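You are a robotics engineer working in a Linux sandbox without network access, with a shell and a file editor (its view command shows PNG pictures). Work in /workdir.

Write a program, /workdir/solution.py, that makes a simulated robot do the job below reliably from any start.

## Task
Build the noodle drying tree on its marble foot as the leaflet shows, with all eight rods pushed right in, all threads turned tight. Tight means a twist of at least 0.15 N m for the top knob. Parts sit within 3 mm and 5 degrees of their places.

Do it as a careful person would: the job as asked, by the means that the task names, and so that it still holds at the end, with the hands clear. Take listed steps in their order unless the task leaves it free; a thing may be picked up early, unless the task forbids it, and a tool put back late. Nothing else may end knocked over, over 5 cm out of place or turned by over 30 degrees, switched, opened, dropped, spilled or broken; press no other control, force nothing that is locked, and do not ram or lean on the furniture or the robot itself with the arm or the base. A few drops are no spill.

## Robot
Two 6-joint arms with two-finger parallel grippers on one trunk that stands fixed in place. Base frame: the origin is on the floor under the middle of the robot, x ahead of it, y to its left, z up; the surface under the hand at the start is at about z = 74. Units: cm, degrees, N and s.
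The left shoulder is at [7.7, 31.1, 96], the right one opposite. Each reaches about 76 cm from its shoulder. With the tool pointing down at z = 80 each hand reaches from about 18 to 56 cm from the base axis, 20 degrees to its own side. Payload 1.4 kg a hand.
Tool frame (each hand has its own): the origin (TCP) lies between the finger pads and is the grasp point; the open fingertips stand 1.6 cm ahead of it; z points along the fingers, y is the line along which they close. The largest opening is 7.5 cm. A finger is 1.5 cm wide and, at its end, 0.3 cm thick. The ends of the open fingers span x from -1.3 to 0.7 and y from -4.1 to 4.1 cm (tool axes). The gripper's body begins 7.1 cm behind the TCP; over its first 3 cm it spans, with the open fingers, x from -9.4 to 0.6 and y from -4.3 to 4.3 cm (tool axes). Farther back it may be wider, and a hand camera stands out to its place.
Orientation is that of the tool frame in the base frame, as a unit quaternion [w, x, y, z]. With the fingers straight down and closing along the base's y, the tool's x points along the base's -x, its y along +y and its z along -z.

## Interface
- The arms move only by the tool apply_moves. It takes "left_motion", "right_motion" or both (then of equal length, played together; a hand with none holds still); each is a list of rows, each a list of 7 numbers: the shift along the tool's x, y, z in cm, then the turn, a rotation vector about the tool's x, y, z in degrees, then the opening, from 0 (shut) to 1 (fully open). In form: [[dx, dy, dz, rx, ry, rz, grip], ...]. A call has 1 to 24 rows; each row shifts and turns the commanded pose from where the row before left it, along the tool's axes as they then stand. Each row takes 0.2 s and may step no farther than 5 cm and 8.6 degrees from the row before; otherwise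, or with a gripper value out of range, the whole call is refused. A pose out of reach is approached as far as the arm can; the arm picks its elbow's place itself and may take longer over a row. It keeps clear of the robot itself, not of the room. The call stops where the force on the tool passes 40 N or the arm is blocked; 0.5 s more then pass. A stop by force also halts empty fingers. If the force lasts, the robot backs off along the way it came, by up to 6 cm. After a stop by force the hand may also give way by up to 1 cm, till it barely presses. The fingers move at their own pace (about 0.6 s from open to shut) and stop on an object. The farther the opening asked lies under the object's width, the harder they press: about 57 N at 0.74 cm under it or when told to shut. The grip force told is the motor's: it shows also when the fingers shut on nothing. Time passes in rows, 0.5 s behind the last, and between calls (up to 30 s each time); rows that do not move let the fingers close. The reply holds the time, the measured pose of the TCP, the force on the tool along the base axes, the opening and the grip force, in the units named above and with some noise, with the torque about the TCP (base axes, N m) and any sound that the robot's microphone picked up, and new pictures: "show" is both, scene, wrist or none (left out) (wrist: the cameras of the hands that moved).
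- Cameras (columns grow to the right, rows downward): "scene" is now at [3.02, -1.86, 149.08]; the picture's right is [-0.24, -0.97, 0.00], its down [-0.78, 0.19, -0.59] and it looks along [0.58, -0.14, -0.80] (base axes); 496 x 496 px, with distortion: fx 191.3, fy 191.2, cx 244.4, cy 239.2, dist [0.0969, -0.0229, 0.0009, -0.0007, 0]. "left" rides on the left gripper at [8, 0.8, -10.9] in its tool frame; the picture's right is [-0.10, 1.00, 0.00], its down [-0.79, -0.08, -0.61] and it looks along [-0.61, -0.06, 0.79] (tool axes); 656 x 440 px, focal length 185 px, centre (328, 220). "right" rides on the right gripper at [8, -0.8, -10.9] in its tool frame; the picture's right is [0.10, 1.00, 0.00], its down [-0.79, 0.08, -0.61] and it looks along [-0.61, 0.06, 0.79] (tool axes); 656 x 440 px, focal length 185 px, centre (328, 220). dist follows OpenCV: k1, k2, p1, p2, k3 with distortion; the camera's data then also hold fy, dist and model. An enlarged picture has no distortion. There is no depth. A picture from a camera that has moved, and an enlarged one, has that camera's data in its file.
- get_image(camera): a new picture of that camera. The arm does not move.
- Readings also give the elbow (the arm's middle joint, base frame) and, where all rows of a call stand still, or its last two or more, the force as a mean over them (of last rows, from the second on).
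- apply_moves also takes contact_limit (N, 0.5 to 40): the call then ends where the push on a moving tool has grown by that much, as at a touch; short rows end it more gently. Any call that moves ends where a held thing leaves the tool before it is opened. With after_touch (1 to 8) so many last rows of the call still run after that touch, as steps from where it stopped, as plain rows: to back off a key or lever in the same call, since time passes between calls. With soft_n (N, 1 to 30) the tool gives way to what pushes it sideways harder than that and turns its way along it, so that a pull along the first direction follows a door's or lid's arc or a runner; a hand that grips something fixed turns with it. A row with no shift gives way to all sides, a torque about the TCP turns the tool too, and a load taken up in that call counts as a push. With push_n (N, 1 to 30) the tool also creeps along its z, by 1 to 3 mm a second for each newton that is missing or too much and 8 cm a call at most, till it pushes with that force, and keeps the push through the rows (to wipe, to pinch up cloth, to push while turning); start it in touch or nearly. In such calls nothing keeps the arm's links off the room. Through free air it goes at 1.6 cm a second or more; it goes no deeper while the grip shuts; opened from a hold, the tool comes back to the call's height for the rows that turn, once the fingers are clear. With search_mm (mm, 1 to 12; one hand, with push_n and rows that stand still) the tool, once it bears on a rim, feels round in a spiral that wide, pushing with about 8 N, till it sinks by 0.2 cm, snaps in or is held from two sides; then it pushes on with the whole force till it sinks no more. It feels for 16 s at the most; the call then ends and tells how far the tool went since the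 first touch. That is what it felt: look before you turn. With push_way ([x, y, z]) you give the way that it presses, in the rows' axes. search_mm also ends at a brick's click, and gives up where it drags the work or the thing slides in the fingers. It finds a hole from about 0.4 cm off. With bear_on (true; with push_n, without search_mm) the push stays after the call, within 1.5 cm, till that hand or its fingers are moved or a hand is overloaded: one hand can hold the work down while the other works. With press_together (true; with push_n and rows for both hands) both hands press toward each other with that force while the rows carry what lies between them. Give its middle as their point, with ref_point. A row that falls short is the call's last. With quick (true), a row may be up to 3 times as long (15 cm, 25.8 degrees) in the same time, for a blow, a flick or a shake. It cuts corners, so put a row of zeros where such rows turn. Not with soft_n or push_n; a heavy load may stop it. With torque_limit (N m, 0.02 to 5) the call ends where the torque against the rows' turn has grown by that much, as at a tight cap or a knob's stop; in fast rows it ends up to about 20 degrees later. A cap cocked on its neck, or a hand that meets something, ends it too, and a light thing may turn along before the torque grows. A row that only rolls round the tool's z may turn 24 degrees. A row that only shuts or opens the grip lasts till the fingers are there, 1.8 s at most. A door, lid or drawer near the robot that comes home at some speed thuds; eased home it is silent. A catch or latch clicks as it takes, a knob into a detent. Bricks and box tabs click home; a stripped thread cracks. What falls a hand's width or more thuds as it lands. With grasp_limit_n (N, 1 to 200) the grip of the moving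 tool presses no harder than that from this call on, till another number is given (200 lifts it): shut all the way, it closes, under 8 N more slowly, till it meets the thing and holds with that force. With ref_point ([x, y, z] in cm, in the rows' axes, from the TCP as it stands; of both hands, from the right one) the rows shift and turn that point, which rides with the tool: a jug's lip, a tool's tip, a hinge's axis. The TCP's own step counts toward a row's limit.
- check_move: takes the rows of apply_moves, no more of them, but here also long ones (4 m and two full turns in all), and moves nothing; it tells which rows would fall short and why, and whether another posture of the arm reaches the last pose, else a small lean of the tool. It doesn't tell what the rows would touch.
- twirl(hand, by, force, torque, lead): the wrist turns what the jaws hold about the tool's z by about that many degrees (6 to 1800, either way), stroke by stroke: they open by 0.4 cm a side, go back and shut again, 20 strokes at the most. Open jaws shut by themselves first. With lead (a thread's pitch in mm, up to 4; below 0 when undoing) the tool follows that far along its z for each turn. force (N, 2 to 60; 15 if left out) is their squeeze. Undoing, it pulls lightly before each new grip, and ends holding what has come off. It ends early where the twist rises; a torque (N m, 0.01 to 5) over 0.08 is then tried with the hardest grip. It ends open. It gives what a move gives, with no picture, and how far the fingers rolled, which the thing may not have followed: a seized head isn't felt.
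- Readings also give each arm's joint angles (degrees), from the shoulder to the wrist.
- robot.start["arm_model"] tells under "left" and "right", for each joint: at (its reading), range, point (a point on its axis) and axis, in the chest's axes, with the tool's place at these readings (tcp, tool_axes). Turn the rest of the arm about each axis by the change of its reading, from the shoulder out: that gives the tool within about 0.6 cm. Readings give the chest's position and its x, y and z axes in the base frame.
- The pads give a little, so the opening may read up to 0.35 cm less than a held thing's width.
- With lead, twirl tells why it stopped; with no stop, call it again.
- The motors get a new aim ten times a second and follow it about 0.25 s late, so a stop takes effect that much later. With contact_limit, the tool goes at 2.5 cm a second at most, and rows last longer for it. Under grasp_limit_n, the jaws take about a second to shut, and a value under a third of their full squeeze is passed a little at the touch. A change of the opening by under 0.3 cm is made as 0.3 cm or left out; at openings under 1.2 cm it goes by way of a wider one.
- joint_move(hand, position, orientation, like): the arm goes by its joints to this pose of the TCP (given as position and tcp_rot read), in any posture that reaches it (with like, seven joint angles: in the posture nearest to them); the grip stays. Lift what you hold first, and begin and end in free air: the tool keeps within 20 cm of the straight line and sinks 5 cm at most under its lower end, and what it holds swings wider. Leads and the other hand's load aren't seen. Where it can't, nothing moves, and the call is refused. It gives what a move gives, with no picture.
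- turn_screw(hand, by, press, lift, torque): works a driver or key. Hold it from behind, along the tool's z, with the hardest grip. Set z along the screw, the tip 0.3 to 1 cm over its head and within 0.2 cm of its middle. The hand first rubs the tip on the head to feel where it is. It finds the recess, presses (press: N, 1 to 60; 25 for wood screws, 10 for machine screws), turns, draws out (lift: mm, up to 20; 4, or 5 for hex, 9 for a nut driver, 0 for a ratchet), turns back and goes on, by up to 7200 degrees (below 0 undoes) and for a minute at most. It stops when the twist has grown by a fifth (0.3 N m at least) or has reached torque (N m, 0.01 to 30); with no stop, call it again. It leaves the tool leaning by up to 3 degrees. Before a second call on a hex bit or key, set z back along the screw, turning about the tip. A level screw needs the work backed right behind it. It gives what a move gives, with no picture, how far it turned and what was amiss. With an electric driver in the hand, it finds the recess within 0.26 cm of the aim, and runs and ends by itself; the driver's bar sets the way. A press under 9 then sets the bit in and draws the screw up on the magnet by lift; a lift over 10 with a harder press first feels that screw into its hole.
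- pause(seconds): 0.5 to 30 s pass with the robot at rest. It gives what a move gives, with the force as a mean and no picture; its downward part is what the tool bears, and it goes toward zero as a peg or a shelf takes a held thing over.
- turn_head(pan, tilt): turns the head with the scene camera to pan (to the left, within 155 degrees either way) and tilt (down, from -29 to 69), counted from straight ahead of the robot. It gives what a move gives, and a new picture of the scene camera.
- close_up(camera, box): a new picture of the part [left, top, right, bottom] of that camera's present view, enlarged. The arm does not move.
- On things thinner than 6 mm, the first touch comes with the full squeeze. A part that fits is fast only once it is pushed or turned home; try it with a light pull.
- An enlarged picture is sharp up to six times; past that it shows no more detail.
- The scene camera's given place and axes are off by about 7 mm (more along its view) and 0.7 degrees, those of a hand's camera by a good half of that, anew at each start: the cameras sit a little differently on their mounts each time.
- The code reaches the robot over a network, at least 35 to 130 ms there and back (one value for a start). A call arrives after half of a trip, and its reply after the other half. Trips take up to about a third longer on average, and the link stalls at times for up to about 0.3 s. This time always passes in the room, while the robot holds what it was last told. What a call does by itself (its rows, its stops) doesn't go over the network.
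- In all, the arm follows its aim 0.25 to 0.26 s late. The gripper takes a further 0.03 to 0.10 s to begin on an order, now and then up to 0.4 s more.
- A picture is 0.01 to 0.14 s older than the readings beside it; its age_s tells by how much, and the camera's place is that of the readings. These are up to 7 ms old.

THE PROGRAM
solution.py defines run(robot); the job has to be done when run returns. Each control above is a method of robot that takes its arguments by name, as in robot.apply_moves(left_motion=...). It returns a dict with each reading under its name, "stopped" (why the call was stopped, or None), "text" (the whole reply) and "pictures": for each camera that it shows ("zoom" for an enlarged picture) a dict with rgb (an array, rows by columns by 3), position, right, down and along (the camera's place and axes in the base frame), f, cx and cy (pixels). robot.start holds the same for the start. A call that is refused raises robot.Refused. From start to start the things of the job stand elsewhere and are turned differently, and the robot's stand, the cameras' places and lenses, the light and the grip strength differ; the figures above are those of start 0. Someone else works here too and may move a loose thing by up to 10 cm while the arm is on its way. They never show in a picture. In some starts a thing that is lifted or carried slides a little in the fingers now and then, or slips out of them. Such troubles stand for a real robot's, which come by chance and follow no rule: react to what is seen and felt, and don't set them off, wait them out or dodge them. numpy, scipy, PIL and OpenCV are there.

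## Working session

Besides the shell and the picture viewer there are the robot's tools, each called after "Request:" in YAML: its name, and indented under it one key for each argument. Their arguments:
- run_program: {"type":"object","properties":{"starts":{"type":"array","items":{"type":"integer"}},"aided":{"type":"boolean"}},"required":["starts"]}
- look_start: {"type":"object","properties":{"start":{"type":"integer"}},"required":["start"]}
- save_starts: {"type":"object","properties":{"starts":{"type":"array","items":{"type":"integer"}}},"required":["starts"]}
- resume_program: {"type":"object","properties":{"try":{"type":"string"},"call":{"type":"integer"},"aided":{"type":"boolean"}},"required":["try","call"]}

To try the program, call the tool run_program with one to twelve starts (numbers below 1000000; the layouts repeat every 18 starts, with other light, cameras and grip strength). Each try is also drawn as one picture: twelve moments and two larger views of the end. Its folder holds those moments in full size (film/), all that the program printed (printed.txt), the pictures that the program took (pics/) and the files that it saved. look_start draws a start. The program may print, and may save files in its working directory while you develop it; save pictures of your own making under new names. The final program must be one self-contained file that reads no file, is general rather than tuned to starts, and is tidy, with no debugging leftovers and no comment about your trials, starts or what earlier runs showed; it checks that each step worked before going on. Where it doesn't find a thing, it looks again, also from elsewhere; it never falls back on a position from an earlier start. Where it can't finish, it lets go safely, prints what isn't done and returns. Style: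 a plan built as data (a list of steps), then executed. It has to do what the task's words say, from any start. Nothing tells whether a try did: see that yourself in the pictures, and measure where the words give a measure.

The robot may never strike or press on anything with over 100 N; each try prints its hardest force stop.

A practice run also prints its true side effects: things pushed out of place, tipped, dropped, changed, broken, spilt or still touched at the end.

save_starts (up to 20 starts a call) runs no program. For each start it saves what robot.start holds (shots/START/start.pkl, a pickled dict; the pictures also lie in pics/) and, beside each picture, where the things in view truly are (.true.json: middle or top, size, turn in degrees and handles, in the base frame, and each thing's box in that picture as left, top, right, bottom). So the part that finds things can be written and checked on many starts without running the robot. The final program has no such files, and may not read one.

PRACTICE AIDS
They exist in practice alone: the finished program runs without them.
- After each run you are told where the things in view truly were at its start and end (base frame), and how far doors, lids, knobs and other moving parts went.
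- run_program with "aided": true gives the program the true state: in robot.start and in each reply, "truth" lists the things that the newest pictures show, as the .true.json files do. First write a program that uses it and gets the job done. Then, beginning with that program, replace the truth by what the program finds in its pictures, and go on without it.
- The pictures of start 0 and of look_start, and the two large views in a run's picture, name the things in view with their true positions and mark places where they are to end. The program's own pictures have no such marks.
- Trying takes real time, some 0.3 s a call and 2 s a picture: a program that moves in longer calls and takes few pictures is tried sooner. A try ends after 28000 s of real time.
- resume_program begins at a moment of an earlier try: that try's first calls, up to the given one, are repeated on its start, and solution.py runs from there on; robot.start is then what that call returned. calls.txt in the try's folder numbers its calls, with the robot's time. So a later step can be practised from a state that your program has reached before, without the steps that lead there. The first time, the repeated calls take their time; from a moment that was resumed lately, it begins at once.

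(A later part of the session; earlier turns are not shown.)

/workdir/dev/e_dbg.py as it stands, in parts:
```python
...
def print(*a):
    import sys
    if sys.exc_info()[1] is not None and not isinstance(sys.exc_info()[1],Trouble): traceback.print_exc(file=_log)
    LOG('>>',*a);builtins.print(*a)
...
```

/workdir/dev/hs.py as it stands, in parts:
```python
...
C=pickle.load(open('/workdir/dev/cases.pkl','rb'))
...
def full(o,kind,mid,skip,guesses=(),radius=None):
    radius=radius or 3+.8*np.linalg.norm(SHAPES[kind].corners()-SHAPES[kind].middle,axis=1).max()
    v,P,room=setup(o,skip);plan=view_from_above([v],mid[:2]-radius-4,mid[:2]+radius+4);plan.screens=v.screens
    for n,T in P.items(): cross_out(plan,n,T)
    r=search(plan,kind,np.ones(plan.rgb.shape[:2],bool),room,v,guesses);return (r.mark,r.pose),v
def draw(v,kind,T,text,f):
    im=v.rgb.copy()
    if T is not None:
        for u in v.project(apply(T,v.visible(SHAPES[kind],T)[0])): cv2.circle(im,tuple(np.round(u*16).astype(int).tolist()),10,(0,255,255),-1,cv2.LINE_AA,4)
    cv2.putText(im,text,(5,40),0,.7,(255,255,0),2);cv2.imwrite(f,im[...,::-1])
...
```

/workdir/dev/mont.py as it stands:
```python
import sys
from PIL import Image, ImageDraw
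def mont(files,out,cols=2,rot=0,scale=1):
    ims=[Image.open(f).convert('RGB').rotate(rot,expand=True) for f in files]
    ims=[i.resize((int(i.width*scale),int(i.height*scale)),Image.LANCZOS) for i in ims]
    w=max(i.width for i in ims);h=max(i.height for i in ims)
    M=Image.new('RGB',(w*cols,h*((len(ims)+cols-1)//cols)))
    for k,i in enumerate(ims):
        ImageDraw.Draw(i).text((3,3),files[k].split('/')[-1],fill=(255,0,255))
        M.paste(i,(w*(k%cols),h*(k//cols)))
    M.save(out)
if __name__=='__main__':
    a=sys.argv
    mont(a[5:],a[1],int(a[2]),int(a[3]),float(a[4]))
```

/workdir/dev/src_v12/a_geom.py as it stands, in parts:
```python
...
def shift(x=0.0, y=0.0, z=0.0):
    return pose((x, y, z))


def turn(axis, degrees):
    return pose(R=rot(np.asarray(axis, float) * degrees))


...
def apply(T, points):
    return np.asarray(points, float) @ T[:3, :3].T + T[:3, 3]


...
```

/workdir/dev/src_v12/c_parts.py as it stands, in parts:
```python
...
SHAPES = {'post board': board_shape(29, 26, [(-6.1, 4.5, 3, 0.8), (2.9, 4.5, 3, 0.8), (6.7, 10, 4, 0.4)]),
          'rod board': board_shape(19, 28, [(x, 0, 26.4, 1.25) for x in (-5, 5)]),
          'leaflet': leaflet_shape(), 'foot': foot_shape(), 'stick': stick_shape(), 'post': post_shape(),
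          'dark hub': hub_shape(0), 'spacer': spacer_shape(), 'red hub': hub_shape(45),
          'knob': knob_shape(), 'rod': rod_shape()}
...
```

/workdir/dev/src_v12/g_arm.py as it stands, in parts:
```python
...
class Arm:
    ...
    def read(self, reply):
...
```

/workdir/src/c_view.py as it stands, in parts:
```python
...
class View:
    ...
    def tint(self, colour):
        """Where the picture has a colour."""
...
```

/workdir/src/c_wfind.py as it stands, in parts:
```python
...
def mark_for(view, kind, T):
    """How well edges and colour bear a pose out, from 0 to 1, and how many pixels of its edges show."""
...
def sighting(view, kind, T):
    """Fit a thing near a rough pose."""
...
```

```bash
cd /workdir; cat src/k_skills.py src/l_fit.py
```

```text
# ---------------------------------------------------------------- taking parts and setting them down

def rename_axes(belief, name, T):
    """Describe a symmetric part by T, another of its equal frames."""
    slot, before = belief.slots[name], belief.values[name]
    belief.values[name] = before @ inv(belief[name]) @ T
    change = np.eye(len(belief.cov))
    change[slot, slot] = lever(belief.values[name][:3, 3] - before[:3, 3])
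    belief.cov = change @ belief.cov @ change.T


def close_on(arm, name, squeeze=200):
    """Shut the fingers, and make sure that they hold the part."""
    arm.set_gap(0, grasp_limit_n=squeeze)
    width = HOLDING[kind_of(name)].width
    if not width - 0.5 < arm.gap < width + 0.25:
        arm.set_gap(gap_for(name))
        arm.glide(arm.tool @ shift(z=-RETREAT))
        text = f'the fingers missed the {name}'
        raise Trouble(text) if arm.belief.parents[name] else Lost(name, text)


def grip_part(arm, name):
    """Shut the fingers on a part; the pads centre it and square it to themselves."""
    close_on(arm, name)
    belief, arm.held = arm.belief, name
    belief.attach(name, arm.hand)
    belief.loosen(name, doubt((0.08, 0.3, 0.08), (3, 1, 3), arm.tool))
    grip = arm.grip
    along_part = -grip[:3, 3] @ grip[:3, 2]
    axis = grip[:3, 2] * (1, 0, 1)
    side = grip[:3, 0] if HOLDING[kind_of(name)].turns > 4 else np.cross(Y, axis) * np.sign(grip[1, 1])
    squared = frame(apply(grip, (0, 0, along_part)) * (1, 0, 1), axis, side) @ shift(z=-along_part)
    carry = lever(arm.tool[:3, 3] - belief[name][:3, 3])
    information = carry.T @ firmness((np.inf, 0.02, np.inf), (0.3, np.inf, 0.3), arm.tool) @ carry
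    belief.relate(name, arm.hand, arm.tool @ squared, information)


def take(cell, choice):
    """Pick a part up in the chosen way."""
    belief, arm, name, grasp = cell.belief, choice.arm, choice.name, turn(Z, choice.skew) @ choice.grasp
    cell.tried.setdefault(name, []).append((arm.hand, grasp))
    rename_axes(belief, name, choice.place)
    rest(cell.other(arm))
    arm.opening = gap_for(name) / OPEN
    for go, height in ((arm.travel, HOVER), (arm.glide, 2.0)):
        go(above(belief[name] @ grasp, height))
        if not cell.look(arm.camera, name, least=0.5) and cell.in_sight(arm.camera, name, 0.4):
            belief.loosen(name, lying_doubt(kind_of(name), belief[name], 0.7, 0.2, 1.5, 4))
            if not cell.look(arm.camera, name, least=0.6):
                raise Lost(name, f'the {name} is not where it was')
    arm.settle(above(belief[name] @ grasp, 2.0), within=0.15)
    arm.glide(belief[name] @ grasp, step=1.0)
    grip_part(arm, name)
    belief.loosen(name, doubt(0, (0, 0, 0.6 * choice.skew), belief[name]))
    arm.glide(above(arm.tool, HOVER))


def set_down(cell, choice):
    """Put the held part on the table in the chosen way."""
    arm, place = choice.arm, choice.place @ turn(Z, choice.skew)
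    rest(cell.other(arm))
    arm.travel(above(place @ inv(arm.grip), HOVER))
    arm.glide(shift(z=0.6) @ place @ inv(arm.grip))
    arm.glide(shift(z=-0.15) @ place @ inv(arm.grip), step=0.15)
    name = arm.release(None)
    arm.set_gap(gap_for(name))
    arm.glide(above(arm.tool, HOVER))
    cell.unsure.add(name)


def put_away(cell, arm):
    """Set the held part down where that is easy; the longer the search, the less is asked."""
    reach, best = Reach(cell, arm, arm.held), Choice(np.inf)
    for k, place in enumerate(free_places(cell, arm.held, arm.tool[:3, 3])):
        best = min(best, reach.choose(place, [(0, inv(arm.grip))]))
        if best.cost < k / 20:
            break
    if best.arm is None:
        raise Trouble(f'there is no place to set the {arm.held} down')
    set_down(cell, best)


def relay(cell, name, price):
    """Move a part to a free place for which a price is low; tell whether there was a way to."""
    reaches = [Reach(cell, arm, name) for arm in cell.arms.values()]
    here, best = cell.belief[name], (np.inf, None)
    grasps = [reach.grasps(functools.partial(reach.taking, here), anyhow=True)[:60] for reach in reaches]
    for k, place in enumerate(free_places(cell, name, here[:3, 3]) if any(grasps) else ()):
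        first = min(reach.choose(place, some) for reach, some in zip(reaches, grasps))
        if first.cost < best[0]:
            best = min(best, (first.cost + price(place), first), key=lambda b: b[0])
        if best[0] < 3 + k / 20:
            break
    if first := best[1]:
        take(cell, Reach(cell, first.arm, name).choose(here, [(0, first.grasp)]))
        set_down(cell, first)
    return bool(first)


def rearrange(cell, name, errand):
    """Lay a part so that it suits an errand; if it is hemmed in, move the nearest other part away first."""
    own = KDTree(apply(cell.belief[name], part_points(kind_of(name))))

    def distance(other, place):
        return own.query(apply(place, part_points(kind_of(other))))[0].min()

    if relay(cell, name, lambda place: errand.choose(name, place).cost):
        return
    others = [other for other in PARTS + RODS if other != name and cell.knows(other) and not cell.belief.parents[other]]
    for gap, other in sorted((distance(other, cell.belief[other]), other) for other in others):
        if gap < 10:
            find(cell, other)
            if relay(cell, other, lambda place: 0 if distance(other, place) > 12 else np.inf):
                return
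    raise Missing(f'the {name} lies where it cannot be taken')


def loose_parts(cell, kind):
    """The parts of a kind that may be taken next, made sure of; one that has strayed comes first."""
    names = [name for name in PARTS + RODS if kind_of(name) == kind and not cell.belief.parents.get(name)]
    for name in names:
        if cell.knows(name) and name in cell.unsure and inspect(cell, name):
            return [name]
    if not any(map(cell.knows, names)):
        find(cell, names[0])
    return list(filter(cell.knows, names))


def way_to_take(cell, kind, seat, stroke, moved=None):
    """Choose a part and a grasp that will serve to fit it, laying things out anew where there is none."""
    for arm in cell.arms.values():
        if arm.held:
            put_away(cell, arm)
    for _ in range(4):
        names = loose_parts(cell, kind)
        errand = Errand(cell, names[0], seat(), stroke, moved)
        choices = [errand.choose(name, cell.belief[name]) for name in names]
        if min(choices).arm:
            return min(choices, key=lambda c: c.cost - 0.02 * norm(c.place[:3, 3] - arm_base('right')) if c.arm else np.inf)
        rearrange(cell, names[0], errand)
    raise Missing(f'the {kind} could not be taken so that it fits')
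# ---------------------------------------------------------------- fitting a held part

class Fitting:
    """The filling of one seat. Heights count back along the seat's z axis."""

    def __init__(self, cell, step, place):
        self.cell, self.belief, self.step, self.place = cell, cell.belief, step, place
        self.arm = self.name = None

    @property
    def helper(self):
        return self.cell.other(self.arm)

    @property
    def seat(self):
        return self.belief[self.step.base] @ self.place

    @property
    def tip(self):
        return self.arm.grip[:3, 3]

    def at(self, height, wiggle=np.eye(4)):
        return self.seat @ shift(z=height) @ wiggle @ inv(self.arm.grip)

    def height(self):
        return float((inv(self.seat) @ self.belief[self.name])[2, 3])

    def mouth(self, *heights):
        return apply(self.seat, [(0, 0, self.step.stroke + height) for height in heights])

    def look(self, camera, close=False, least=0.4):
        """Look at the seat's mouth and the part, or only its tip; tell which of the two were there."""
        points = self.mouth(-0.7, 1.5)
        if not close:
            points = np.vstack([points, apply(self.belief[self.name], shape_of(self.name).corners())])
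        names = self.step.base, self.name
        return set(self.cell.look(camera, *names, points=points, margin=self.step.margin, least=least))

    def allow_play(self):
        """The post has play in the foot, and so has what is on it."""
        if self.step.base != 'foot':
            self.belief.loosen('post', doubt(0.02, (0.25, 0.25, 0.7)))

    def allow_slide(self, cm, degrees):
        self.belief.loosen(self.name, doubt((cm, 0.01, cm), (0.1, degrees, 0.1), self.arm.tool))

    def choose_twin(self):
        return Reach(self.cell, self.arm, self.name).fitting(self.seat, self.step.stroke, inv(self.arm.grip))[1]

    def fetch(self):
        """Have the part in a hand, held so that it can go in."""
        cell, step = self.cell, self.step
        if not any(arm.held and kind_of(arm.held) == step.part for arm in cell.arms.values()):
            take(cell, way_to_take(cell, step.part, lambda: self.seat, step.stroke))
        self.arm = next(arm for arm in cell.arms.values() if arm.held)
        self.name = self.arm.held
        rest(self.helper)
        twin = self.choose_twin()
        if twin is None:
            put_away(cell, self.arm)
            raise Trouble(f'the {self.name} was held so that it could not be fitted')
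        self.place = self.place @ twin

    def bring_helper(self):
        axis, mouth = self.seat[:3, 2], self.mouth(0, 0.7, 1.4, 2.5)
        sight = np.cross(np.cross(axis, mouth[0] - self.belief[self.arm.camera][:3, 3]), axis)
        watch(self.cell, self.helper, mouth, across(axis, sight), skip=[self.name, self.step.base])

    def make_out(self, camera):
        """Look at the mouth and the part; where the part does not show, it may have slid in the fingers."""
        seen = self.look(camera, least=0.45)
        if self.name not in seen and self.cell.in_sight(camera, self.name):
            self.allow_slide(0.8, 9)
            seen |= self.look(camera, least=0.45)
        return seen

    def line_up(self):
        """Bring the part just before the mouth, seen from both hands; tell whether it shows there."""
        arm, stroke = self.arm, self.step.stroke
        self.allow_play()
        self.allow_slide(0.25, 2.5)
        seen = self.make_out(arm.camera)
        if seen == {self.name, self.step.base}:
            arm.glide(self.at(stroke + 1.0))
        self.bring_helper()
        seen |= self.make_out(self.helper.camera)
        if self.step.base not in seen:
            raise Lost('foot', f'the {self.step.base} is not where it was')
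        if self.name not in seen:
            put_away(self.cell, arm)
            raise Trouble(f'the {self.name} shifted in the fingers')
        arm.settle(self.at(stroke + 0.5), self.tip, within=0.15)
        return any([self.name in self.look(camera, close=True) for camera in (arm.camera, self.helper.camera)])

    def push(self, poses, force):
        self.arm.move(*poses, load=-force * self.seat[:3, 2], point=self.tip)

    def circle(self, height, radius, twist, turns=2):
        angles = np.arange(6 * turns + 1) * 60
        sizes = np.r_[np.linspace(0.6, 1, len(angles) - 1), 0]
        return [self.at(height, pose(level(a) * radius * s, rot(Z * twist * s * np.sin(np.radians(a / 2)))))
                for a, s in zip(angles, sizes)]

    def enter(self):
        """Lead the part in by its chamfer; tell whether it went in."""
        stroke, goal = self.step.stroke, self.step.stroke - self.step.lead
        self.arm.settle(self.at(stroke + 0.3), self.tip, within=0.1)
        self.push([self.at(h) for h in np.arange(stroke, goal - 0.5, -0.2)], 0.5)
        for share, radius in ((0.3, 0.2), (0.6, 0.35)):
            if self.height() > goal:
                self.push(self.circle(self.height() - 0.4, radius, 2), share * self.step.force)
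        return self.height() < goal

    def slide_home(self):
        """Push on, harder where it sticks, till the part stands under the full force."""
        force = 1.0
        for _ in range(30):
            before = self.height()
            stride = float(np.clip(before - 0.2, 0.4, 1.8))
            poses = [self.at(before - d) for d in np.linspace(0, stride, 5)[1:]]
            if force > 3 and before > 0.3:
                poses += self.circle(before - stride, 0.15, 1.5, turns=1)
            self.push(poses, force)
            if before - self.height() > 0.4 * stride + 0.1 and self.height() > -1:
                force = max(1.0, force - 2)
            elif force < self.step.force:
                force = min(self.step.force, force + 3)
            else:
                break
        deepest = self.height()
        self.arm.move(self.at(max(deepest, -self.step.give)))
        return deepest < min(0.45, self.step.stroke - self.step.lead)

    def back_out(self):
        self.arm.glide(self.at(self.step.stroke + 2.0), step=0.8)

    def withdraw(self):
        self.arm.set_gap(gap_for(self.name))
        self.arm.glide(drawn_back(self.arm.tool, self.seat))

    def let_go(self):
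        self.arm.release(self.step.base)
        self.withdraw()

    def insert(self):
        """Bring the part to its seat and into it."""
        self.arm.travel(self.at(self.step.stroke + 2.5))
        for _ in range(4):
            if self.line_up() and self.enter() and self.slide_home():
                return self.let_go()
            self.back_out()
        put_away(self.cell, self.arm)
        raise Trouble(f'the {self.name} would not go in')

    def suppose(self, height):
        """Take the part to be in its seat, at about this height."""
        cov = doubt((0.06, 0.06, 0.35), (1, 1, 1.5), self.place)
        self.belief.put(self.name, self.place @ shift(z=height), cov, self.step.base)

    def check(self, *expected):
        """Look for the part where it was let go, at one height after another; gives its height over the seat."""
        belief, cameras = self.belief, (self.arm.camera, self.helper.camera)
        self.allow_play()
        for second_view, height in itertools.product((False, True), expected):
            self.suppose(height)
            if second_view:
                corners = apply(belief[self.name], shape_of(self.name).corners())
                watch(self.cell, self.helper, corners, along(corners[0] - arm_base(self.helper.hand)), [self.name])
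            if any([self.name in self.look(camera, least=0.65) for camera in cameras]):
                return self.height()
        raise Lost(self.name, f'the {self.name} did not stay in its place')

    def way_to_push(self):
        """The arm, grasp and twin with which the part is best taken hold of where it sits; or None."""
        stroke = self.height() - 2.5
        errand = Errand(self.cell, self.name, self.seat, stroke)
        ways = [(*grasps[0], arm) for arm, grasps in errand.grasps.items() if grasps]
        if not ways:
            return None
        _, grasp, arm = min(ways, key=lambda way: way[0])
        return arm, grasp, Reach(self.cell, arm, self.name).fitting(self.seat, stroke, grasp)[1]

    def push_again(self):
        name, way = self.name, self.way_to_push()
        if way is None:
            raise Missing(f'the {name} is not right home, and cannot be reached')
        arm, grasp, twin = way
        rename_axes(self.belief, name, self.belief[name] @ twin)
        self.arm, self.place, arm.opening = arm, self.place @ twin, gap_for(name) / OPEN
        rest(self.helper)
        arm.travel(drawn_back(self.belief[name] @ grasp, self.seat))
        self.look(arm.camera)
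        arm.settle(drawn_back(self.belief[name] @ grasp, self.seat), within=0.15)
        arm.glide(self.belief[name] @ grasp)
        grip_part(arm, name)
        self.slide_home()
        self.let_go()
        self.view_with(self.helper)

    def view_with(self, arm):
        """Bring a free hand to where it sees the fitted part square from the side."""
        axis, length = self.seat[:3, 2], shape_of(self.name).corners()[:, 2].max()
        points = np.vstack([self.mouth(0), apply(self.seat, np.outer((0.5, 1, 1), length * Z))])
        watch(self.cell, arm, points, lambda sight: 3 * (sight @ axis) ** 2, [self.name, self.step.base], stay=0.6)

    def leeway(self, pushes):
        """The more pushes a part has stood, the more of a gap is put down to the cameras."""
        return self.step.leeway + 0.06 * pushes

    def finish(self):
        """Make sure that the part is right home."""
        pushes = 0
        while self.check(0, self.height()) > self.leeway(pushes):
            if pushes == 3:
                raise Missing(f'the {self.name} does not go right home')
            self.push_again()
            pushes += 1

    def run(self):
        """Go on from wherever the last attempt got to."""
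        find(self.cell, 'foot')
        if self.belief.parents.get(self.name) != self.step.base:
            self.fetch()
            try:
                self.insert()
            except Slipped:
                if norm((inv(self.seat) @ self.belief[self.name])[:2, 3]) > 0.6 or self.height() > self.step.stroke + 1:
                    raise
                print(f'The {self.name} slipped at the mouth of its seat.')
                self.belief.attach(self.name, self.step.base)
                self.withdraw()
        self.finish()


class Rechecking(Fitting):
    """A second look at a seat that has been filled."""

    def __init__(self, cell, step, place):
        super().__init__(cell, step, place)
        fitted = [name for name in cell.things if kind_of(name) == step.part and cell.belief.parents[name] == step.base]
        self.name = min(fitted, key=lambda name: norm(cell.belief[name][:3, 3] - self.seat[:3, 3]))
        self.arm, self.seen = cell.arms['left'], False
        self.suppose(0)

    def measure_with(self, arm):
        self.view_with(arm)
        self.cell.look(arm.camera, 'foot', 'post')
        self.seen |= self.name in self.look(arm.camera, least=0.55)

    def amiss(self, pushes):
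        return not self.seen or self.height() > self.leeway(pushes)

    def run(self):
        if self.seen and self.belief.parents[self.name] == self.step.base:
            self.push_again()
        super().run()
```

```bash
cd /workdir; cat src/m_screw.py src/n_steps.py; cat /tmp/c.py; cat dev/e_drop.py
```

```text
# ---------------------------------------------------------------- screwing the knob on

PITCH, THREAD = 0.12, 0.7    # in cm: a turn, and all of the thread
SNUG, TIGHT = 0.07, 0.25     # N m beyond what the motors tell while the knob runs free
SQUEEZE, MOST_SQUEEZE = 19, 36


@dataclass
class Swing:
    """A stroke of an arm about an upright axis: its clockwise degrees, where it starts, the grasp."""
    span: int
    start: int
    arm: Arm
    grasp: np.ndarray


def longest_swing(cell, arm, axis, grasp, heights):
    """The longest stroke that an arm can make with a grasp, at each of these heights."""
    reach, free = Reach(cell, arm, 'knob'), np.ones(72, bool)
    for height in heights:
        poses = [axis @ shift(z=height) @ turn(Z, 5 * k) @ grasp for k in range(72)]
        free &= np.array([arm.spare(T) > 6 for T in poses])
        free &= reach.body.clearances([joints_for(arm.hand, T) for T in poses], reach.room) > 1.0
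    best, count = (0, 0), 0
    for k, flag in enumerate(np.r_[free, free]):
        count = count + 1 if flag else 0
        best = max(best, (count, k))
    return Swing(5 * (best[0] - 1), 5 * best[1], arm, grasp)


class Screwing(Fitting):
    """The knob is set on the stud and turned, stroke by stroke, with the hand swinging round it.

    The squeeze is kept so low that the fingers would slip before the twist could harm the thread.
    """

    def __init__(self, *arguments):
        super().__init__(*arguments)
        self.swing, self.twists = None, [0.0]

    def choose_twin(self):
        swing = longest_swing(self.cell, self.arm, self.seat, inv(self.arm.grip), (THREAD, self.step.stroke + 2.5))
        self.swing = Swing(max(swing.span, 0), 0, self.arm, swing.grasp)
        return turn(Z, swing.start) if self.swing.span else super().choose_twin()

    def slide_home(self):
        """Start the thread under a light push."""
        rest(self.helper)
        close_on(self.arm, self.name, SQUEEZE)
        span = self.swing.span
        self.push([self.at(THREAD, turn(Z, -a)) for a in np.linspace(0, span, 2 + span // 7)], 2)
        return self.height() < THREAD + 0.2

    def hand_at(self, height, degrees):
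        return self.seat @ shift(z=max(height, 0)) @ turn(Z, self.swing.start - degrees) @ self.swing.grasp

    def stroke_angle(self):
        """How far into its stroke the hand is."""
        middle = self.swing.span / 2
        return middle - rotvec(self.arm.tool @ inv(self.hand_at(0, middle)))[2]

    def sweep(self, height, degrees):
        """Swing the hand round the stud to an angle of its stroke."""
        begin = self.stroke_angle()
        angles = np.linspace(begin, degrees, 2 + int(abs(degrees - begin) / 7.2))[1:]
        self.arm.move(*(self.hand_at(height, a) for a in angles))

    def draw_back(self, height):
        self.arm.set_gap(gap_for(self.name))
        self.sweep(height, self.swing.span / 2)
        self.arm.glide(self.arm.tool @ shift(z=-RETREAT))

    def let_go(self):
        self.swing.grasp = inv(self.arm.grip)
        self.arm.move(self.arm.tool)
        self.arm.release(self.step.base)
        self.draw_back(THREAD)

    def twist(self):
        """The twist with which the knob holds against the hand, less what the joints' friction shows."""
        arm = self.arm
        self.twists.append((arm.torque + np.cross(arm.tool[:3, 3] - self.seat[:3, 3], arm.force) / 100)[2])
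        return self.twists[-1] - np.clip(np.median(self.twists), 0, 0.1)

    def take_hold(self, height):
        """Bring the hand that can make the longest strokes round the knob."""
        grasps = [shift(z=2.1) @ aimed((0, 0, 0), 0, lean) @ shift(x=0.3) for lean in (50, 40, 60, 70)]
        swings = [longest_swing(self.cell, arm, self.seat, grasp, (0, THREAD))
                  for grasp in grasps for arm in (self.arm, self.helper)]
        self.swing = max(swings, key=lambda swing: swing.span + 15 * (swing.arm is self.arm))
        self.arm = arm = self.swing.arm
        rest(self.helper)
        arm.opening = gap_for(self.name) / OPEN
        arm.travel(self.hand_at(height, self.swing.span / 2) @ shift(z=-RETREAT))
        self.look(arm.camera)
        arm.glide(self.hand_at(height, self.swing.span / 2))
        arm.bias = np.zeros(6)

    def stroke(self, height, angles, squeeze, enough):
        """Turn the knob from angle to angle till it holds with enough twist; gives the last twist."""
        self.sweep(height, angles[0])
        close_on(self.arm, self.name, squeeze)
        for degrees in angles[1:]:
            self.sweep(height, degrees)
            twist = self.twist() if self.arm.grips(self.name) else 2 * SNUG
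            if twist > enough or not self.arm.grips(self.name):
                break
        self.arm.set_gap(gap_for(self.name) - 0.7)
        return twist

    def tighten(self, height):
        """Run the knob down in long strokes, and tighten it in short ones; tell whether it came tight."""
        self.take_hold(height)
        span, twist, squeeze, tight = self.swing.span, 0.0, SQUEEZE, False
        while not tight and squeeze < MOST_SQUEEZE:
            if twist > SNUG:
                squeeze += 3
                twist = self.stroke(height, span / 2 + np.arange(-21, 22, 7), squeeze, TIGHT)
                tight = twist > TIGHT
            else:
                twist = self.stroke(height, np.linspace(0, span, 2 + span // 30), squeeze, SNUG)
                height -= PITCH * self.stroke_angle() / 360
                squeeze += 2 * (height < -0.2)
        self.draw_back(height)
        return tight

    def finish(self):
        height = self.check(THREAD, 0)
        for rounds in range(3):
            tight = self.tighten(min(height, THREAD))
            self.bring_helper()
            height = self.check(0, THREAD)
            if tight and height < self.leeway(rounds):
                return
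        raise Missing('the knob did not come tight')
# ---------------------------------------------------------------- the plan

@dataclass
class Step:
    """One picture of the leaflet. Lengths are in cm, along the way on which the part goes in."""
    text: str
    part: str
    base: str
    seats: list            # the part's poses in the base's frame
    stroke: float          # from the mouth to the seat
    lead: float            # once the hand has gone on this far, the part has found its way
    margin: float          # what to take into a picture around the mouth
    force: float = 7.0     # N, the firmest push
    give: float = 0.1      # how far the seat gives way to a push
    leeway: float = 0.3    # how far the part may seem to be short of its seat
    skill: type = Fitting

    def carry_out(self, cell):
        """Fill the seats, those first that are farthest from the left arm."""
        def distance(seat):
            return norm(apply(cell.belief[self.base] @ seat, 10 * Z) - arm_base('left'))

        for seat in sorted(self.seats, key=distance, reverse=True):
            persist(cell, self.skill(cell, self, seat).run)


@dataclass
class Review:
    """A last look at the seats of some steps, whose parts may have been nudged since."""
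    text: str
    steps: list

    def measure(self, cell):
        checks = [Rechecking(cell, step, seat) for step in self.steps for seat in step.seats]
        checks[0].allow_play()
        for arm in cell.arms.values():
            rest(cell.other(arm))
            for check in sorted(checks, key=lambda check: heading(check.seat[:3, 2]) % 180):
                check.measure_with(arm)
        return checks

    def carry_out(self, cell):
        for pushes in range(3):
            amiss = [check for check in persist(cell, lambda: self.measure(cell)) if check.amiss(pushes)]
            beyond_reach = [check for check in amiss if check.seen and check.way_to_push() is None]
            for check in amiss:
                if check not in beyond_reach:
                    persist(cell, check.run)
            if amiss == beyond_reach:
                break
        if beyond_reach:
            raise Missing(f'the {beyond_reach[0].name} is not right home, and cannot be reached')


def onto_post(text, part, height, degrees=0, **more):
    seat = shift(z=SHOULDER + height) @ turn(Z, degrees)
    return Step(text, part, 'post', [seat], POST_LENGTH - SHOULDER - height, **more)


def rods_into(hub, floor, lead):
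    seats = [frame(level(90 * k) * floor + Z * HUB_HEIGHT / 2, level(90 * k), Z) for k in range(4)]
    return Step(f'push four rods into the {hub}', 'rod', hub, seats, HUB_RADIUS - floor, lead, 3.0,
                force=2.5, give=0.3, leeway=0.2)


TRUNK_STEPS = [
    Step('stand the lifting stick in the foot', 'stick', 'foot', [shift(*STICK_HOLE, -STICK_HOLE_DEPTH)],
         STICK_HOLE_DEPTH, 0.8, 2.0),
    Step('stand the post in the foot', 'post', 'foot', [shift(z=-POST_HOLE_DEPTH)], POST_HOLE_DEPTH, 0.8, 2.6),
    onto_post('slide the dark hub onto the post', 'dark hub', 0, lead=2.0, margin=3.8),
    onto_post('slide the spacer onto the post', 'spacer', HUB_HEIGHT, lead=2.0, margin=2.4),
    onto_post('slide the red hub onto the post', 'red hub', HUB_HEIGHT + SPACER_HEIGHT, 45, lead=2.0, margin=3.8),
    onto_post('screw the knob on tight', 'knob', 2 * HUB_HEIGHT + SPACER_HEIGHT, lead=0.2, margin=2.4,
              force=4.0, leeway=0.2, skill=Screwing),
]
ROD_STEPS = [rods_into('dark hub', 0.8, lead=1.3), rods_into('red hub', 1.13, lead=1.9)]
PLAN = [*TRUNK_STEPS, *ROD_STEPS, Review('make sure that all eight rods are right in', ROD_STEPS)]


def persist(cell, action, tries=6):
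    """Carry an action out; after a trouble, take stock and try again."""
    for left in reversed(range(tries)):
        try:
            return action()
        except Missing:
            raise
        except Trouble as trouble:
            print(f'Trouble: {trouble}.')
            if not left:
                raise
            if isinstance(trouble, Lost):
                cell.forget(trouble.name)
                spot(cell, scene_from_above(cell), trouble.name)


def get_ready(cell):
    for arm in cell.arms.values():
        arm.glide(shift(z=max(0, 96 - arm.tool[2, 3])) @ arm.tool)
    survey(cell)
    for arm in cell.arms.values():
        persist(cell, lambda: (cell.knows('foot') or find(cell, 'foot'), calibrate(cell, arm)))
    for name in BOARDS + PARTS:
        if not cell.knows(name):
            persist(cell, lambda: find(cell, name))


def lay_out(cell, steps):
    """While nothing stands in the way yet, move the parts that could not be taken in their turn."""
    built = {}
    for step in steps:
        seat = built.get(step.base, cell.belief[step.base]) @ step.seats[0]
        with contextlib.suppress(Missing):    # it may yet come free when the parts before it are gone
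            persist(cell, lambda: way_to_take(cell, step.part, lambda: seat, step.stroke, built))
        built[step.part] = seat


def stand_clear(cell):
    """Set down whatever is held, and take the hands away."""
    for arm in cell.arms.values():
        try:
            if arm.held:
                put_away(cell, arm)
            rest(arm)
        except Exception as trouble:
            print(f'The {arm.hand} hand is not clear: {trouble}.')


def run(robot):
    cell, to_do = Cell(robot), list(PLAN)
    try:
        get_ready(cell)
        lay_out(cell, TRUNK_STEPS)
        while to_do:
            to_do[0].carry_out(cell)
            print(f'Done: {to_do.pop(0).text}.')
    except Exception as trouble:    # whatever it is, the hands are still taken away
        print(f'Stopped: {trouble}.')
    stand_clear(cell)
    for step in to_do:
        print(f'Not done: {step.text}.')
exec(open('/workdir/dev/hs.py').read().split("if __name__=='__main__':\n    mode")[0])
import time
F=[]
for a in sys.argv[1:]:
    run,call=a.split(':')
    for i,o in enumerate(C):
        if o['run'].endswith(run) and o['call']==int(call):
            k=kind_of(o['name']);t=time.time();(m,T),v=full(o,k,o['mid'],[o['name']])
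            print(a,o['line'][10:],'->',round(m,2),*(() if T is None else (apply(T,SHAPES[k].middle),round(angle(T[:3,2],Z)),round(heading(T[:3,2])))),round(time.time()-t,1));draw(v,k,T,f'{m:.2f}',f'/tmp/hs/c_{i}.jpg');F.append(f'/tmp/hs/c_{i}.jpg')
os.system('python3 /workdir/dev/mont.py /tmp/m.png 4 0 0.6 '+' '.join(F))
# practice harness: lets parts fall on their way, to exercise the recovery
DROP={'rng':None,'left':None,'armed':None}
_insert=Fitting.insert
def _ins(self):
    k=kind_of(self.name)
    if DROP['left'].get(k,0)>0 and (k!='rod' or DROP['rng'].random()<.5):
        DROP['left'][k]-=1;DROP['armed']=int(DROP['rng'].choice([1,3,4,5,6,7,8,9,10,12,14,17,20]))
    try: return _insert(self)
    finally: DROP['armed']=None
Fitting.insert=_ins
_drive=Arm.drive
def _drv(self,commands,step=3.5,degrees=8.0,**o):
    if DROP['armed'] is None or not self.held: return _drive(self,commands,step,degrees,**o)
    k,DROP['armed']=DROP['armed'],None
    rows=self.rows(commands,step,degrees);rows=rows[:max(1,min(k,len(rows)-3))]
    for r in rows[-2:]: r[6]=gap_for(self.held)/OPEN
    r=self.cell.call('apply_moves',**{self.hand+'_motion':rows});self.stay(r);self.opening=gap_for(self.held)/OPEN
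    name=self.release(None);LOG('DROPPED',name,'row',k,self.tool[:3,3])
    r=self.cell.call('get_image',camera='scene')
    raise Slipped(name,f'the {name} was let fall')
Arm.drive=_drv
_spot=spot
def spot(cell,plan,name,*a):
    if not getattr(cell,'_t',0)==CN(cell) and CN(cell)>60 and not a:
        cell._t=CN(cell);r=cell.call('get_image',camera='scene')
        key={'rod':'drying rod','stick':'lifting stick','post':'noodle post','spacer':'hub spacer','knob':'top knob'}.get(kind_of(name),name)
        try:
            tr=r.get('truth',[]);tr=tr['things'] if isinstance(tr,dict) else tr
            LOG('TRUTH',name,[(t['centre'],t.get('tilt'),t.get('yaw')) for t in tr if t['name'].startswith(key) and t['centre'][2]<88])
        except Exception as e: LOG('TRUTH?',repr(e),str(r.get('truth'))[:300])
    return _spot(cell,plan,name,*a)
def main(robot):
    DROP['rng']=np.random.default_rng(int(abs(robot.start['right_position'][0]*1000+robot.start['left_position'][1]*77777))+SEED)
    DROP['left']={'stick':1,'post':1,'dark hub':1,'spacer':1,'red hub':1,'knob':1,'rod':3}
    _run(robot)
SEED=0
```

```bash
cd /workdir; cat dev/hs.py dev/cases.py dev/e_common.py dev/e_dbg.py dev/sur2.py dev/dr.sh; cat dev/sub.py
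```

```text
"""offline: hand-camera searches again. usage: hs.py true|full|rival KINDS"""
exec(open('/workdir/dev/sur.py').read().split("if __name__")[0])
C=pickle.load(open('/workdir/dev/cases.pkl','rb'))
def setup(o,skip):
    s=o['shot'];v=View(dict(o['pic'],rgb=rd(o['file'])),s['camera'],o['cam'],o['gains'])
    P={n:T for n,T in s['poses'].items() if n not in SIDE and n not in skip}
    v.screens=[(shape_of(n),T,-.3 if 'board' in n else .08) for n,T in P.items()]+[(gripper_shape(round(s['gaps'][h],1)),s['poses'][h],.12 if h in o['cam'] else .4) for h in SIDE]+[(PLATE,np.eye(4),.2)]
    room=Room(np.vstack([TRUNK]+[apply(T,part_points(kind_of(n))) for n,T in P.items()]),[(T@top,h) for n,T in P.items() for top,h in shape_of(n).slabs])
    return v,P,room
def full(o,kind,mid,skip,guesses=(),radius=None):
    radius=radius or 3+.8*np.linalg.norm(SHAPES[kind].corners()-SHAPES[kind].middle,axis=1).max()
    v,P,room=setup(o,skip);plan=view_from_above([v],mid[:2]-radius-4,mid[:2]+radius+4);plan.screens=v.screens
    for n,T in P.items(): cross_out(plan,n,T)
    r=search(plan,kind,np.ones(plan.rgb.shape[:2],bool),room,v,guesses);return (r.mark,r.pose),v
def draw(v,kind,T,text,f):
    im=v.rgb.copy()
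    if T is not None:
        for u in v.project(apply(T,v.visible(SHAPES[kind],T)[0])): cv2.circle(im,tuple(np.round(u*16).astype(int).tolist()),10,(0,255,255),-1,cv2.LINE_AA,4)
    cv2.putText(im,text,(5,40),0,.7,(255,255,0),2);cv2.imwrite(f,im[...,::-1])
if __name__=='__main__':
    mode=sys.argv[1]
    for kind in sys.argv[2].replace('_',' ').split(','):
        R=[]
        for i,o in enumerate(C):
            if kind_of(o['name'])!=kind or o['T'] is None: continue
            mid=apply(o['T'],SHAPES[kind].middle);k=kind
            if mode=='true':
                v,P,room=setup(o,[o['name']]);r=sighting(v,kind,locate(v,SHAPES[kind],o['T'],lying_doubt(kind,o['T'],.5,.2,1,3)).pose);m,T=r.mark,r.pose
            elif mode=='full': (m,T),v=full(o,kind,mid,[o['name']])
            else:
                k=sys.argv[3].replace('_',' ');(m,T),v=full(o,k,mid,[o['name']])
            R.append((round(m,2),i,None if T is None else round(norm(apply(T,SHAPES[k].middle)-mid),1),None if T is None else round(angle(T[:3,2],o['T'][:3,2]))));draw(v,k,T,f'{i} {o["run"][14:]} {m:.2f}',f'/tmp/hs/{mode}_{i}.jpg')
        R.sort(key=lambda r:r[0],reverse=mode=='rival');print(mode,kind,len(R),'median',np.median([r[0] for r in R]),*(f'{m:.2f}#{i}({d},{a})' for m,i,d,a in R[:10]),'| off:',*(f'{m:.2f}#{i}({d},{a})' for m,i,d,a in R[10:] if mode!='rival' and (d is None or d>.6 or a>8)),flush=True)
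"""collect hand-camera searches as cases: true pose = accepted search result or the pose known next"""
exec(open('/workdir/dev/sur.py').read().split("if __name__")[0])
import re
S=pickle.load(open('/workdir/dev/searches.pkl','rb'));out=[]
for o in S:
    if o['shot'] is None: continue
    m=re.search(r'\[(.*)\] tilt (\d+)',o['line'])
    if not m: continue
    mid=np.array(m[1].split(),float);T=None
    if o['mark']>=.55:
        L=open(o['run']+'/dbg.txt').read().split('\n');k=[i for i,l in enumerate(L) if l.strip()==o['line']][0]
        shots=pickle.load(open(o['run']+'/shots.pkl','rb'))
        for s in shots:
            if s['call'] and s['call']>o['call'] and o['name'] in s['poses']:
                T=s['poses'][o['name']];break
        if T is not None and norm(apply(T,shape_of(o['name']).middle)-mid)>.8: T=None
    out.append(dict(o,mid=mid,tilt=int(m[2]),T=T))
pickle.dump(out,open('/workdir/dev/cases.pkl','wb'))
import collections
print(collections.Counter((kind_of(o['name']),o['T'] is not None) for o in out))
import pickle
class Rec:
    def __init__(s,r): s.r=r; s.start=r.start; s.Refused=r.Refused; s.log=[('start',{},s.strip(r.start))]
    def strip(s,d):
        d=dict(d); d['pictures']={c:{k:v for k,v in p.items() if k!='rgb'} for c,p in d.get('pictures',{}).items()}; return d
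    def __getattr__(s,n):
        def f(**kw):
            o=getattr(s.r,n)(**kw); s.log.append((n,kw,s.strip(o))); return o
        return f
    def save(s): pickle.dump(s.log,open('log.pkl','wb'))
import pickle,traceback,time,os,builtins
np.set_printoptions(precision=2,suppress=True,linewidth=200)
_n=[0];BASE=[0]
def CN(cell): return BASE[0]+len(getattr(cell.robot,'log',[0]))-1
def _dots(im,view,sh,T,c):
    for u in view.project(apply(T,view.visible(sh,T)[0])):
        cv2.circle(im,tuple(np.round(u*16).astype(int).tolist()),12,c,-1,cv2.LINE_AA,4)
def _shot(self,view):
    if not hasattr(view,'saved'):
        view.saved=1;SHOTS.append(dict(call=getattr(view,'call',None),cam=view.name,camera=view.camera,poses={n:self.belief[n] for n in self.things+list(SIDE)},gaps={h:a.gap for h,a in self.arms.items()}))
def _note(self,view,name,fit,prior):
    _n[0]+=1
    im=view.rgb.copy();sh=shape_of(name)
    _dots(im,view,sh,prior,(255,0,255));_dots(im,view,sh,fit.pose,(0,255,255))
    cv2.putText(im,f'{_n[0]} {name} {fit.support:.2f} c{CN(self)}',(5,20),0,.6,(255,255,0),2)
    if view.size[0]<700: cv2.imwrite(f'fit_{_n[0]:03d}.jpg',im[...,::-1],[1,85])
    _shot(self,view)
    LOG(f'  fit{_n[0]} c{CN(self)} {view.name[:5]} {name} sup {fit.support:.2f} n {fit.count} d',offset(fit.pose,prior))
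def _note_search(self,plan,sharp,name,mark,T):
    _n[0]+=1;view=sharp or plan;im=view.rgb.copy();_shot(self,view)
    if T is not None: _dots(im,view,shape_of(name),T,(0,255,255))
    cv2.putText(im,f'{_n[0]} SEARCH {name} {mark:.2f} c{CN(self)}',(5,20),0,.6,(255,255,0),2)
    if sharp or CN(self)>40 or name=='spacer': cv2.imwrite(f'fit_{_n[0]:03d}.jpg',im[...,::-1],[1,85])
    LOG(f' search{_n[0]} c{CN(self)} {view.name[:5]} {name} mark {mark:.2f}',*(() if T is None else (apply(T,shape_of(name).middle),'tilt',round(angle(T[:3,2],Z)))))
SHOTS=[]
Cell.note=_note;Cell.note_search=_note_search
_log=open('dbg.txt','w')
def LOG(*a): builtins.print(*a,file=_log,flush=True)
def print(*a):
    import sys
    if sys.exc_info()[1] is not None and not isinstance(sys.exc_info()[1],Trouble): traceback.print_exc(file=_log)
    LOG('>>',*a);builtins.print(*a)
def extra(r): return [l for l in r['text'].split('\n') if not l.startswith(('left_','right_','time','chest','head','left joints','right joints'))]
_call=Cell.call
def _logged(self,control,**kw):
    r=_call(self,control,**kw);self.last=r if 'time' in r else getattr(self,'last',None)
    if control not in('close_up','get_image','turn_head','pause') and (extra(r) or r['stopped']): LOG(f'  ! c{CN(self)}',r['stopped'],extra(r))
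    return r
Cell.call=_logged
_zoom=Cell.zoom
def _z(self,*a):
    v=_zoom(self,*a);v.call=CN(self);return v
Cell.zoom=_z
def show(arm,tag,*more):
    r=arm.cell.last
    LOG(f'c{CN(arm.cell)} t{r["time"]:.0f} cpu{time.process_time():.0f}',tag,arm.hand,'p',arm.tool[:3,3],'F',arm.force,'gap',arm.gap,*more)
def checkpoint(c,tag):
    st=dict(call=CN(c),belief=vars(c.belief),arms={h:{k:v for k,v in vars(a).items() if k not in('cell','belief')} for h,a in c.arms.items()},
        cell={k:v for k,v in vars(c).items() if k not in('robot','belief','arms','last','table')},table=c.table.points if c.table else None)
    pickle.dump(st,open(f'ck_{CN(c)}.pkl','wb'));LOG('== checkpoint',tag,'call',CN(c))
def restore(robot,path):
    st=pickle.load(open(path,'rb'));c=Cell.__new__(Cell);vars(c).update(st['cell']);c.robot=robot;c.table=Convex(st['table'])
    c.belief=Belief();vars(c.belief).update(st['belief']);c.arms={h:Arm(c,h) for h in SIDE}
    for h,a in c.arms.items(): vars(a).update(st['arms'][h])
    if not hasattr(c,'gains'): c.gains={k:c.white_balance(k) if 0 else 1.0 for k in c.lenses}
    BASE[0]=st['call'];c.last=robot.start;return c
def miss(f): return offset(inv(f.seat)@f.belief[f.name],np.eye(4))
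def _after(owner,name,g):
    old=owner[name] if isinstance(owner,dict) else getattr(owner,name)
    def new(*a,**k):
        r=old(*a,**k);g(r,*a,**k);return r
    owner.__setitem__(name,new) if isinstance(owner,dict) else setattr(owner,name,new)
def _before(owner,name,g):
    old=owner[name] if isinstance(owner,dict) else getattr(owner,name)
    def new(*a,**k):
        g(*a,**k);return old(*a,**k)
    owner.__setitem__(name,new) if isinstance(owner,dict) else setattr(owner,name,new)
_G=globals()
_after(Fitting,'push',lambda r,f,p,force:show(f.arm,f' push {force:.1f} n{len(p)}',miss(f)))
_after(Fitting,'line_up',lambda r,f:show(f.arm,'lined',miss(f),'doubt',np.sqrt(np.diag(f.belief.doubt(f.name,f.step.base)))))
_after(Fitting,'check',lambda r,f,*a:show(f.arm,'CHECK '+f.name,miss(f),'doubt',np.sqrt(np.diag(f.belief.doubt(f.name,f.step.base)))[:3]))
_after(Screwing,'twist',lambda r,f:LOG(f'   tw c{CN(f.cell)} {r:.2f} at {f.stroke_angle():.0f} grip',f.cell.last[f.arm.hand+'_finger_force'],'knob in tool',(inv(f.arm.tool)@f.seat@shift(z=2.1+f._h))[:3,3]))
_before(Screwing,'stroke',lambda f,h,*a:setattr(f,'_h',max(h,0)))
_after(Screwing,'stroke',lambda r,f,h,angles,sq,en:LOG(f'stroke c{CN(f.cell)} h {h:.2f} {angles[0]:.0f}..{f.stroke_angle():.0f}/{angles[-1]:.0f} sq {sq} twist {r:.2f}'))
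_before(_G,'take',lambda c,ch:LOG(f'TAKE c{CN(c)} cpu{time.process_time():.0f}',ch.name,ch.arm.hand,f'cost {ch.cost:.2f}',ch.grasp[:3,3],'skew',ch.skew,'lean',round(angle(ch.grasp[:3,2],-Z)*np.sign(ch.grasp[0,2]))))
_after(_G,'take',lambda r,c,ch:show(ch.arm,'taken',offset(ch.arm.grip,inv(ch.grasp))))
_before(_G,'set_down',lambda c,ch:LOG('SET DOWN',ch.name,ch.place[:3,3],ch.place[:3,2],ch.skew))
_before(Fitting,'run',lambda f:f.name or checkpoint(f.cell,f.step.part+' '+str([k for k,s in enumerate(f.step.seats) if s is f.place])))
_after(Rechecking,'amiss',lambda r,f,p:LOG('REVIEW',f.name,f.step.base,round(heading(f.seat[:3,2])),f.seen,miss(f),'doubt',np.sqrt(np.diag(f.belief.doubt(f.name,f.step.base)))[:3],r))
_after(Rechecking,'measure_with',lambda r,f,a:LOG('  rv',a.hand,f.name,f'{f.height():.2f}',f'cos {abs(unit(apply(f.seat,7*Z)-f.belief[a.camera][:3,3])@f.seat[:3,2]):.2f}'))
_before(Review,'carry_out',lambda s,c:checkpoint(c,'review'))
_after(Fitting,'push_again',lambda r,f:LOG('PUSHED AGAIN',f.name,f.arm.hand))
def go_on(cell,first,last=9):
    try:
        for step in PLAN[first:last]: step.carry_out(cell);print('Done:',step.text)
    except Trouble as t: print('Stopped',t)
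    stand_clear(cell)
_run=run
def main(robot): _run(robot)
def run(robot):
    robot=Rec(robot)
    try: main(robot)
    except Exception: traceback.print_exc(file=_log);_log.flush();builtins.print('CRASH')
    robot.save();pickle.dump(SHOTS,open('shots.pkl','wb'))
exec(open('/workdir/dev/sur.py').read().split("if __name__")[0])
TR={'foot':'marble foot','post board':'post board','rod board':'rod board','stick':'lifting stick','red hub':'red hub','dark hub':'dark hub','knob':'top knob','post':'noodle post','spacer':'hub spacer'}
_ls=load_survey
seed=int(sys.argv[1])
for d in sys.argv[2:]:
    rng=np.random.default_rng(seed*1000+int(d.split('start')[-1]))
    gain=np.exp(rng.normal(0,.045,3))*np.exp(rng.normal(0,.15)) if seed else np.ones(3)
    GAIN=gain;cell=None;import gc;gc.collect()
    marks={};Cell.note_search=lambda s,p,sh,n,m,T:marks.__setitem__(n,m)
    cell,truth=do_survey(d);bad=[]
    for n,t in TR.items():
        if t not in truth: 
            if not cell.knows(n): bad.append(n+'-?')
            continue
        if not cell.knows(n): bad.append(f'{n} missing {marks[n]:.2f}');continue
        e=norm(apply(cell.belief[n],shape_of(n).middle)[:2]-truth[t]['centre'][:2])
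        if e>3: bad.append(f'{n} WRONG {marks[n]:.2f} {apply(cell.belief[n],shape_of(n).middle)[:2]}')
    near=cell.furniture[len(TRUNK):]
    print(d[5:],gain,cell.gains['scene camera'],'rods',sum(map(cell.knows,RODS)),'leaflet',cell.knows('leaflet') and cell.belief['leaflet'][:2,3].round(),'clutter minx',near[near[:,0].argmin(),:2].round() if len(near) else None,bad,'K %.2f S %.2f P %.2f'%(marks['knob'],marks['spacer'],marks['post']),flush=True)
#!/bin/bash
# usage: dr.sh run [n]  -> the log since the n-th last drop, without the fits
awk -v n=${2:-1} '/^DROPPED/{s[++c]=NR} {l[NR]=$0} END{for(i=s[c-n+1];i<=NR;i++)print l[i]}' /workdir/runs/$1/dbg.txt | grep -v "push [0-9]\|Not done\|foot sup\|board sup\|checkpoint" | cut -c1-170
def sub(f,a,b):
    f='/workdir/src/'+f;s=open(f).read(); assert s.count(a)==1,(f,a,s.count(a)); open(f,'w').write(s.replace(a,b))
```

```bash
cd /workdir; export OMP_NUM_THREADS=1; python3 /tmp/c.py 046_start2:99 046_start1:775
```

```text
046_start2:99 99 right stick mark 0.63 [ 37.03 -18.99  75.62] tilt 90 -> 0.64 [ 36.98 -19.03  75.61] 90 100 3.9
046_start1:775 c775 right rod 2 mark 0.82 [34.57 -5.18 77.25] tilt 89 -> 0.82 [34.59 -5.05 77.1 ] 89 -35 3.9
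```

View /tmp/m.png

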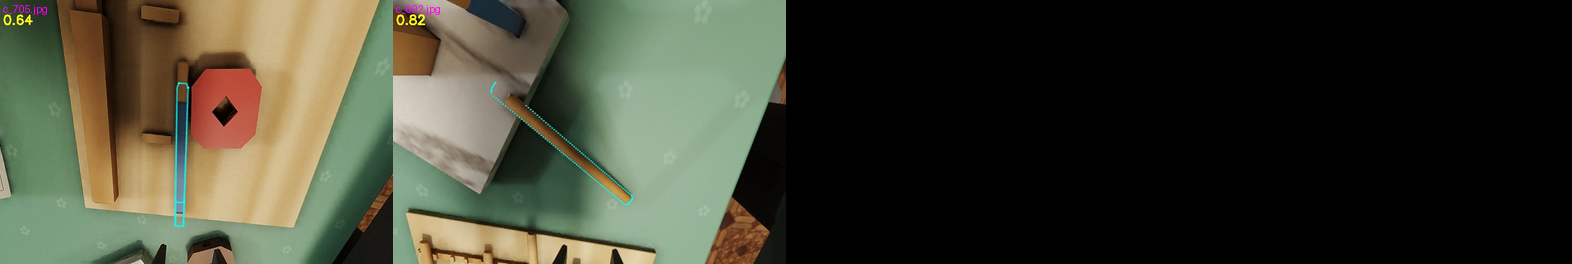

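```bash
cd /workdir; export OMP_NUM_THREADS=1; cat > /tmp/d1.py <<'E'
exec(open('/workdir/dev/hs.py').read().split("if __name__=='__main__':\n    mode")[0])
o=C[705];k='stick'
(m,T),v=full(o,k,o['mid'],[o['name']])
for w,way in enumerate((np.eye(4), shift(z=14) @ turn(Y, 180))):
    print(w,[(round(z,1),round(mark_for(v,k,T@way@shift(z=z))[0],2)) for z in np.arange(-3.6,3.7,.3)])
F=[]
for z in (-3,-2,-1,0,1,2,3):
    r=sighting(v,k,T@shift(z=14) @ turn(Y, 180)@shift(z=z));print(z,r.rank,r.mark,apply(r.pose,SHAPES[k].middle))
    draw(v,k,r.pose,f'{z} {r.mark:.2f}',f'/tmp/hs/d{z}.jpg');F.append(f'/tmp/hs/d{z}.jpg')
cv2.imwrite('/tmp/hs/t.jpg',v.tint('blue').astype(np.uint8)*255)
os.system('python3 /workdir/dev/mont.py /tmp/m.png 4 0 0.6 /tmp/hs/t.jpg '+' '.join(F))
E
python3 /tmp/d1.py
```

```text
0 [(np.float64(-3.6), 0.46), (np.float64(-3.3), 0.47), (np.float64(-3.0), 0.52), (np.float64(-2.7), 0.54), (np.float64(-2.4), 0.56), (np.float64(-2.1), 0.53), (np.float64(-1.8), 0.55), (np.float64(-1.5), 0.62), (np.float64(-1.2), 0.61), (np.float64(-0.9), 0.6), (np.float64(-0.6), 0.63), (np.float64(-0.3), 0.61), (np.float64(-0.0), 0.64), (np.float64(0.3), 0.65), (np.float64(0.6), 0.64), (np.float64(0.9), 0.61), (np.float64(1.2), 0.57), (np.float64(1.5), 0.6), (np.float64(1.8), 0.58), (np.float64(2.1), 0.5), (np.float64(2.4), 0.48), (np.float64(2.7), 0.46), (np.float64(3.0), 0.4), (np.float64(3.3), 0.38), (np.float64(3.6), 0.33)]
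1 [(np.float64(-3.6), 0.12), (np.float64(-3.3), 0.13), (np.float64(-3.0), 0.13), (np.float64(-2.7), 0.09), (np.float64(-2.4), 0.19), (np.float64(-2.1), 0.23), (np.float64(-1.8), 0.26), (np.float64(-1.5), 0.32), (np.float64(-1.2), 0.37), (np.float64(-0.9), 0.27), (np.float64(-0.6), 0.42), (np.float64(-0.3), 0.38), (np.float64(-0.0), 0.45), (np.float64(0.3), 0.45), (np.float64(0.6), 0.45), (np.float64(0.9), 0.48), (np.float64(1.2), 0.47), (np.float64(1.5), 0.53), (np.float64(1.8), 0.52), (np.float64(2.1), 0.5), (np.float64(2.4), 0.48), (np.float64(2.7), 0.48), (np.float64(3.0), 0.48), (np.float64(3.3), 0.46), (np.float64(3.6), 0.47)]
-3 -5.616055353755407 0.09390897309645074 [ 35.94 -13.3   75.65]
-2 -1.5555523689751491 0.2792627601740519 [ 36.12 -14.33  75.68]
-1 0.1879049373720762 0.35845689383685864 [ 36.22 -14.85  75.67]
0 2.281787320182199 0.45022697434881953 [ 36.44 -16.07  75.63]
1 2.901759308523192 0.47460725616757055 [ 36.64 -17.16  75.54]
2 4.28839558961724 0.5316214724101824 [ 36.75 -17.79  75.52]
3 3.115114569941233 0.4785322564706538 [ 36.94 -18.84  75.65]
```

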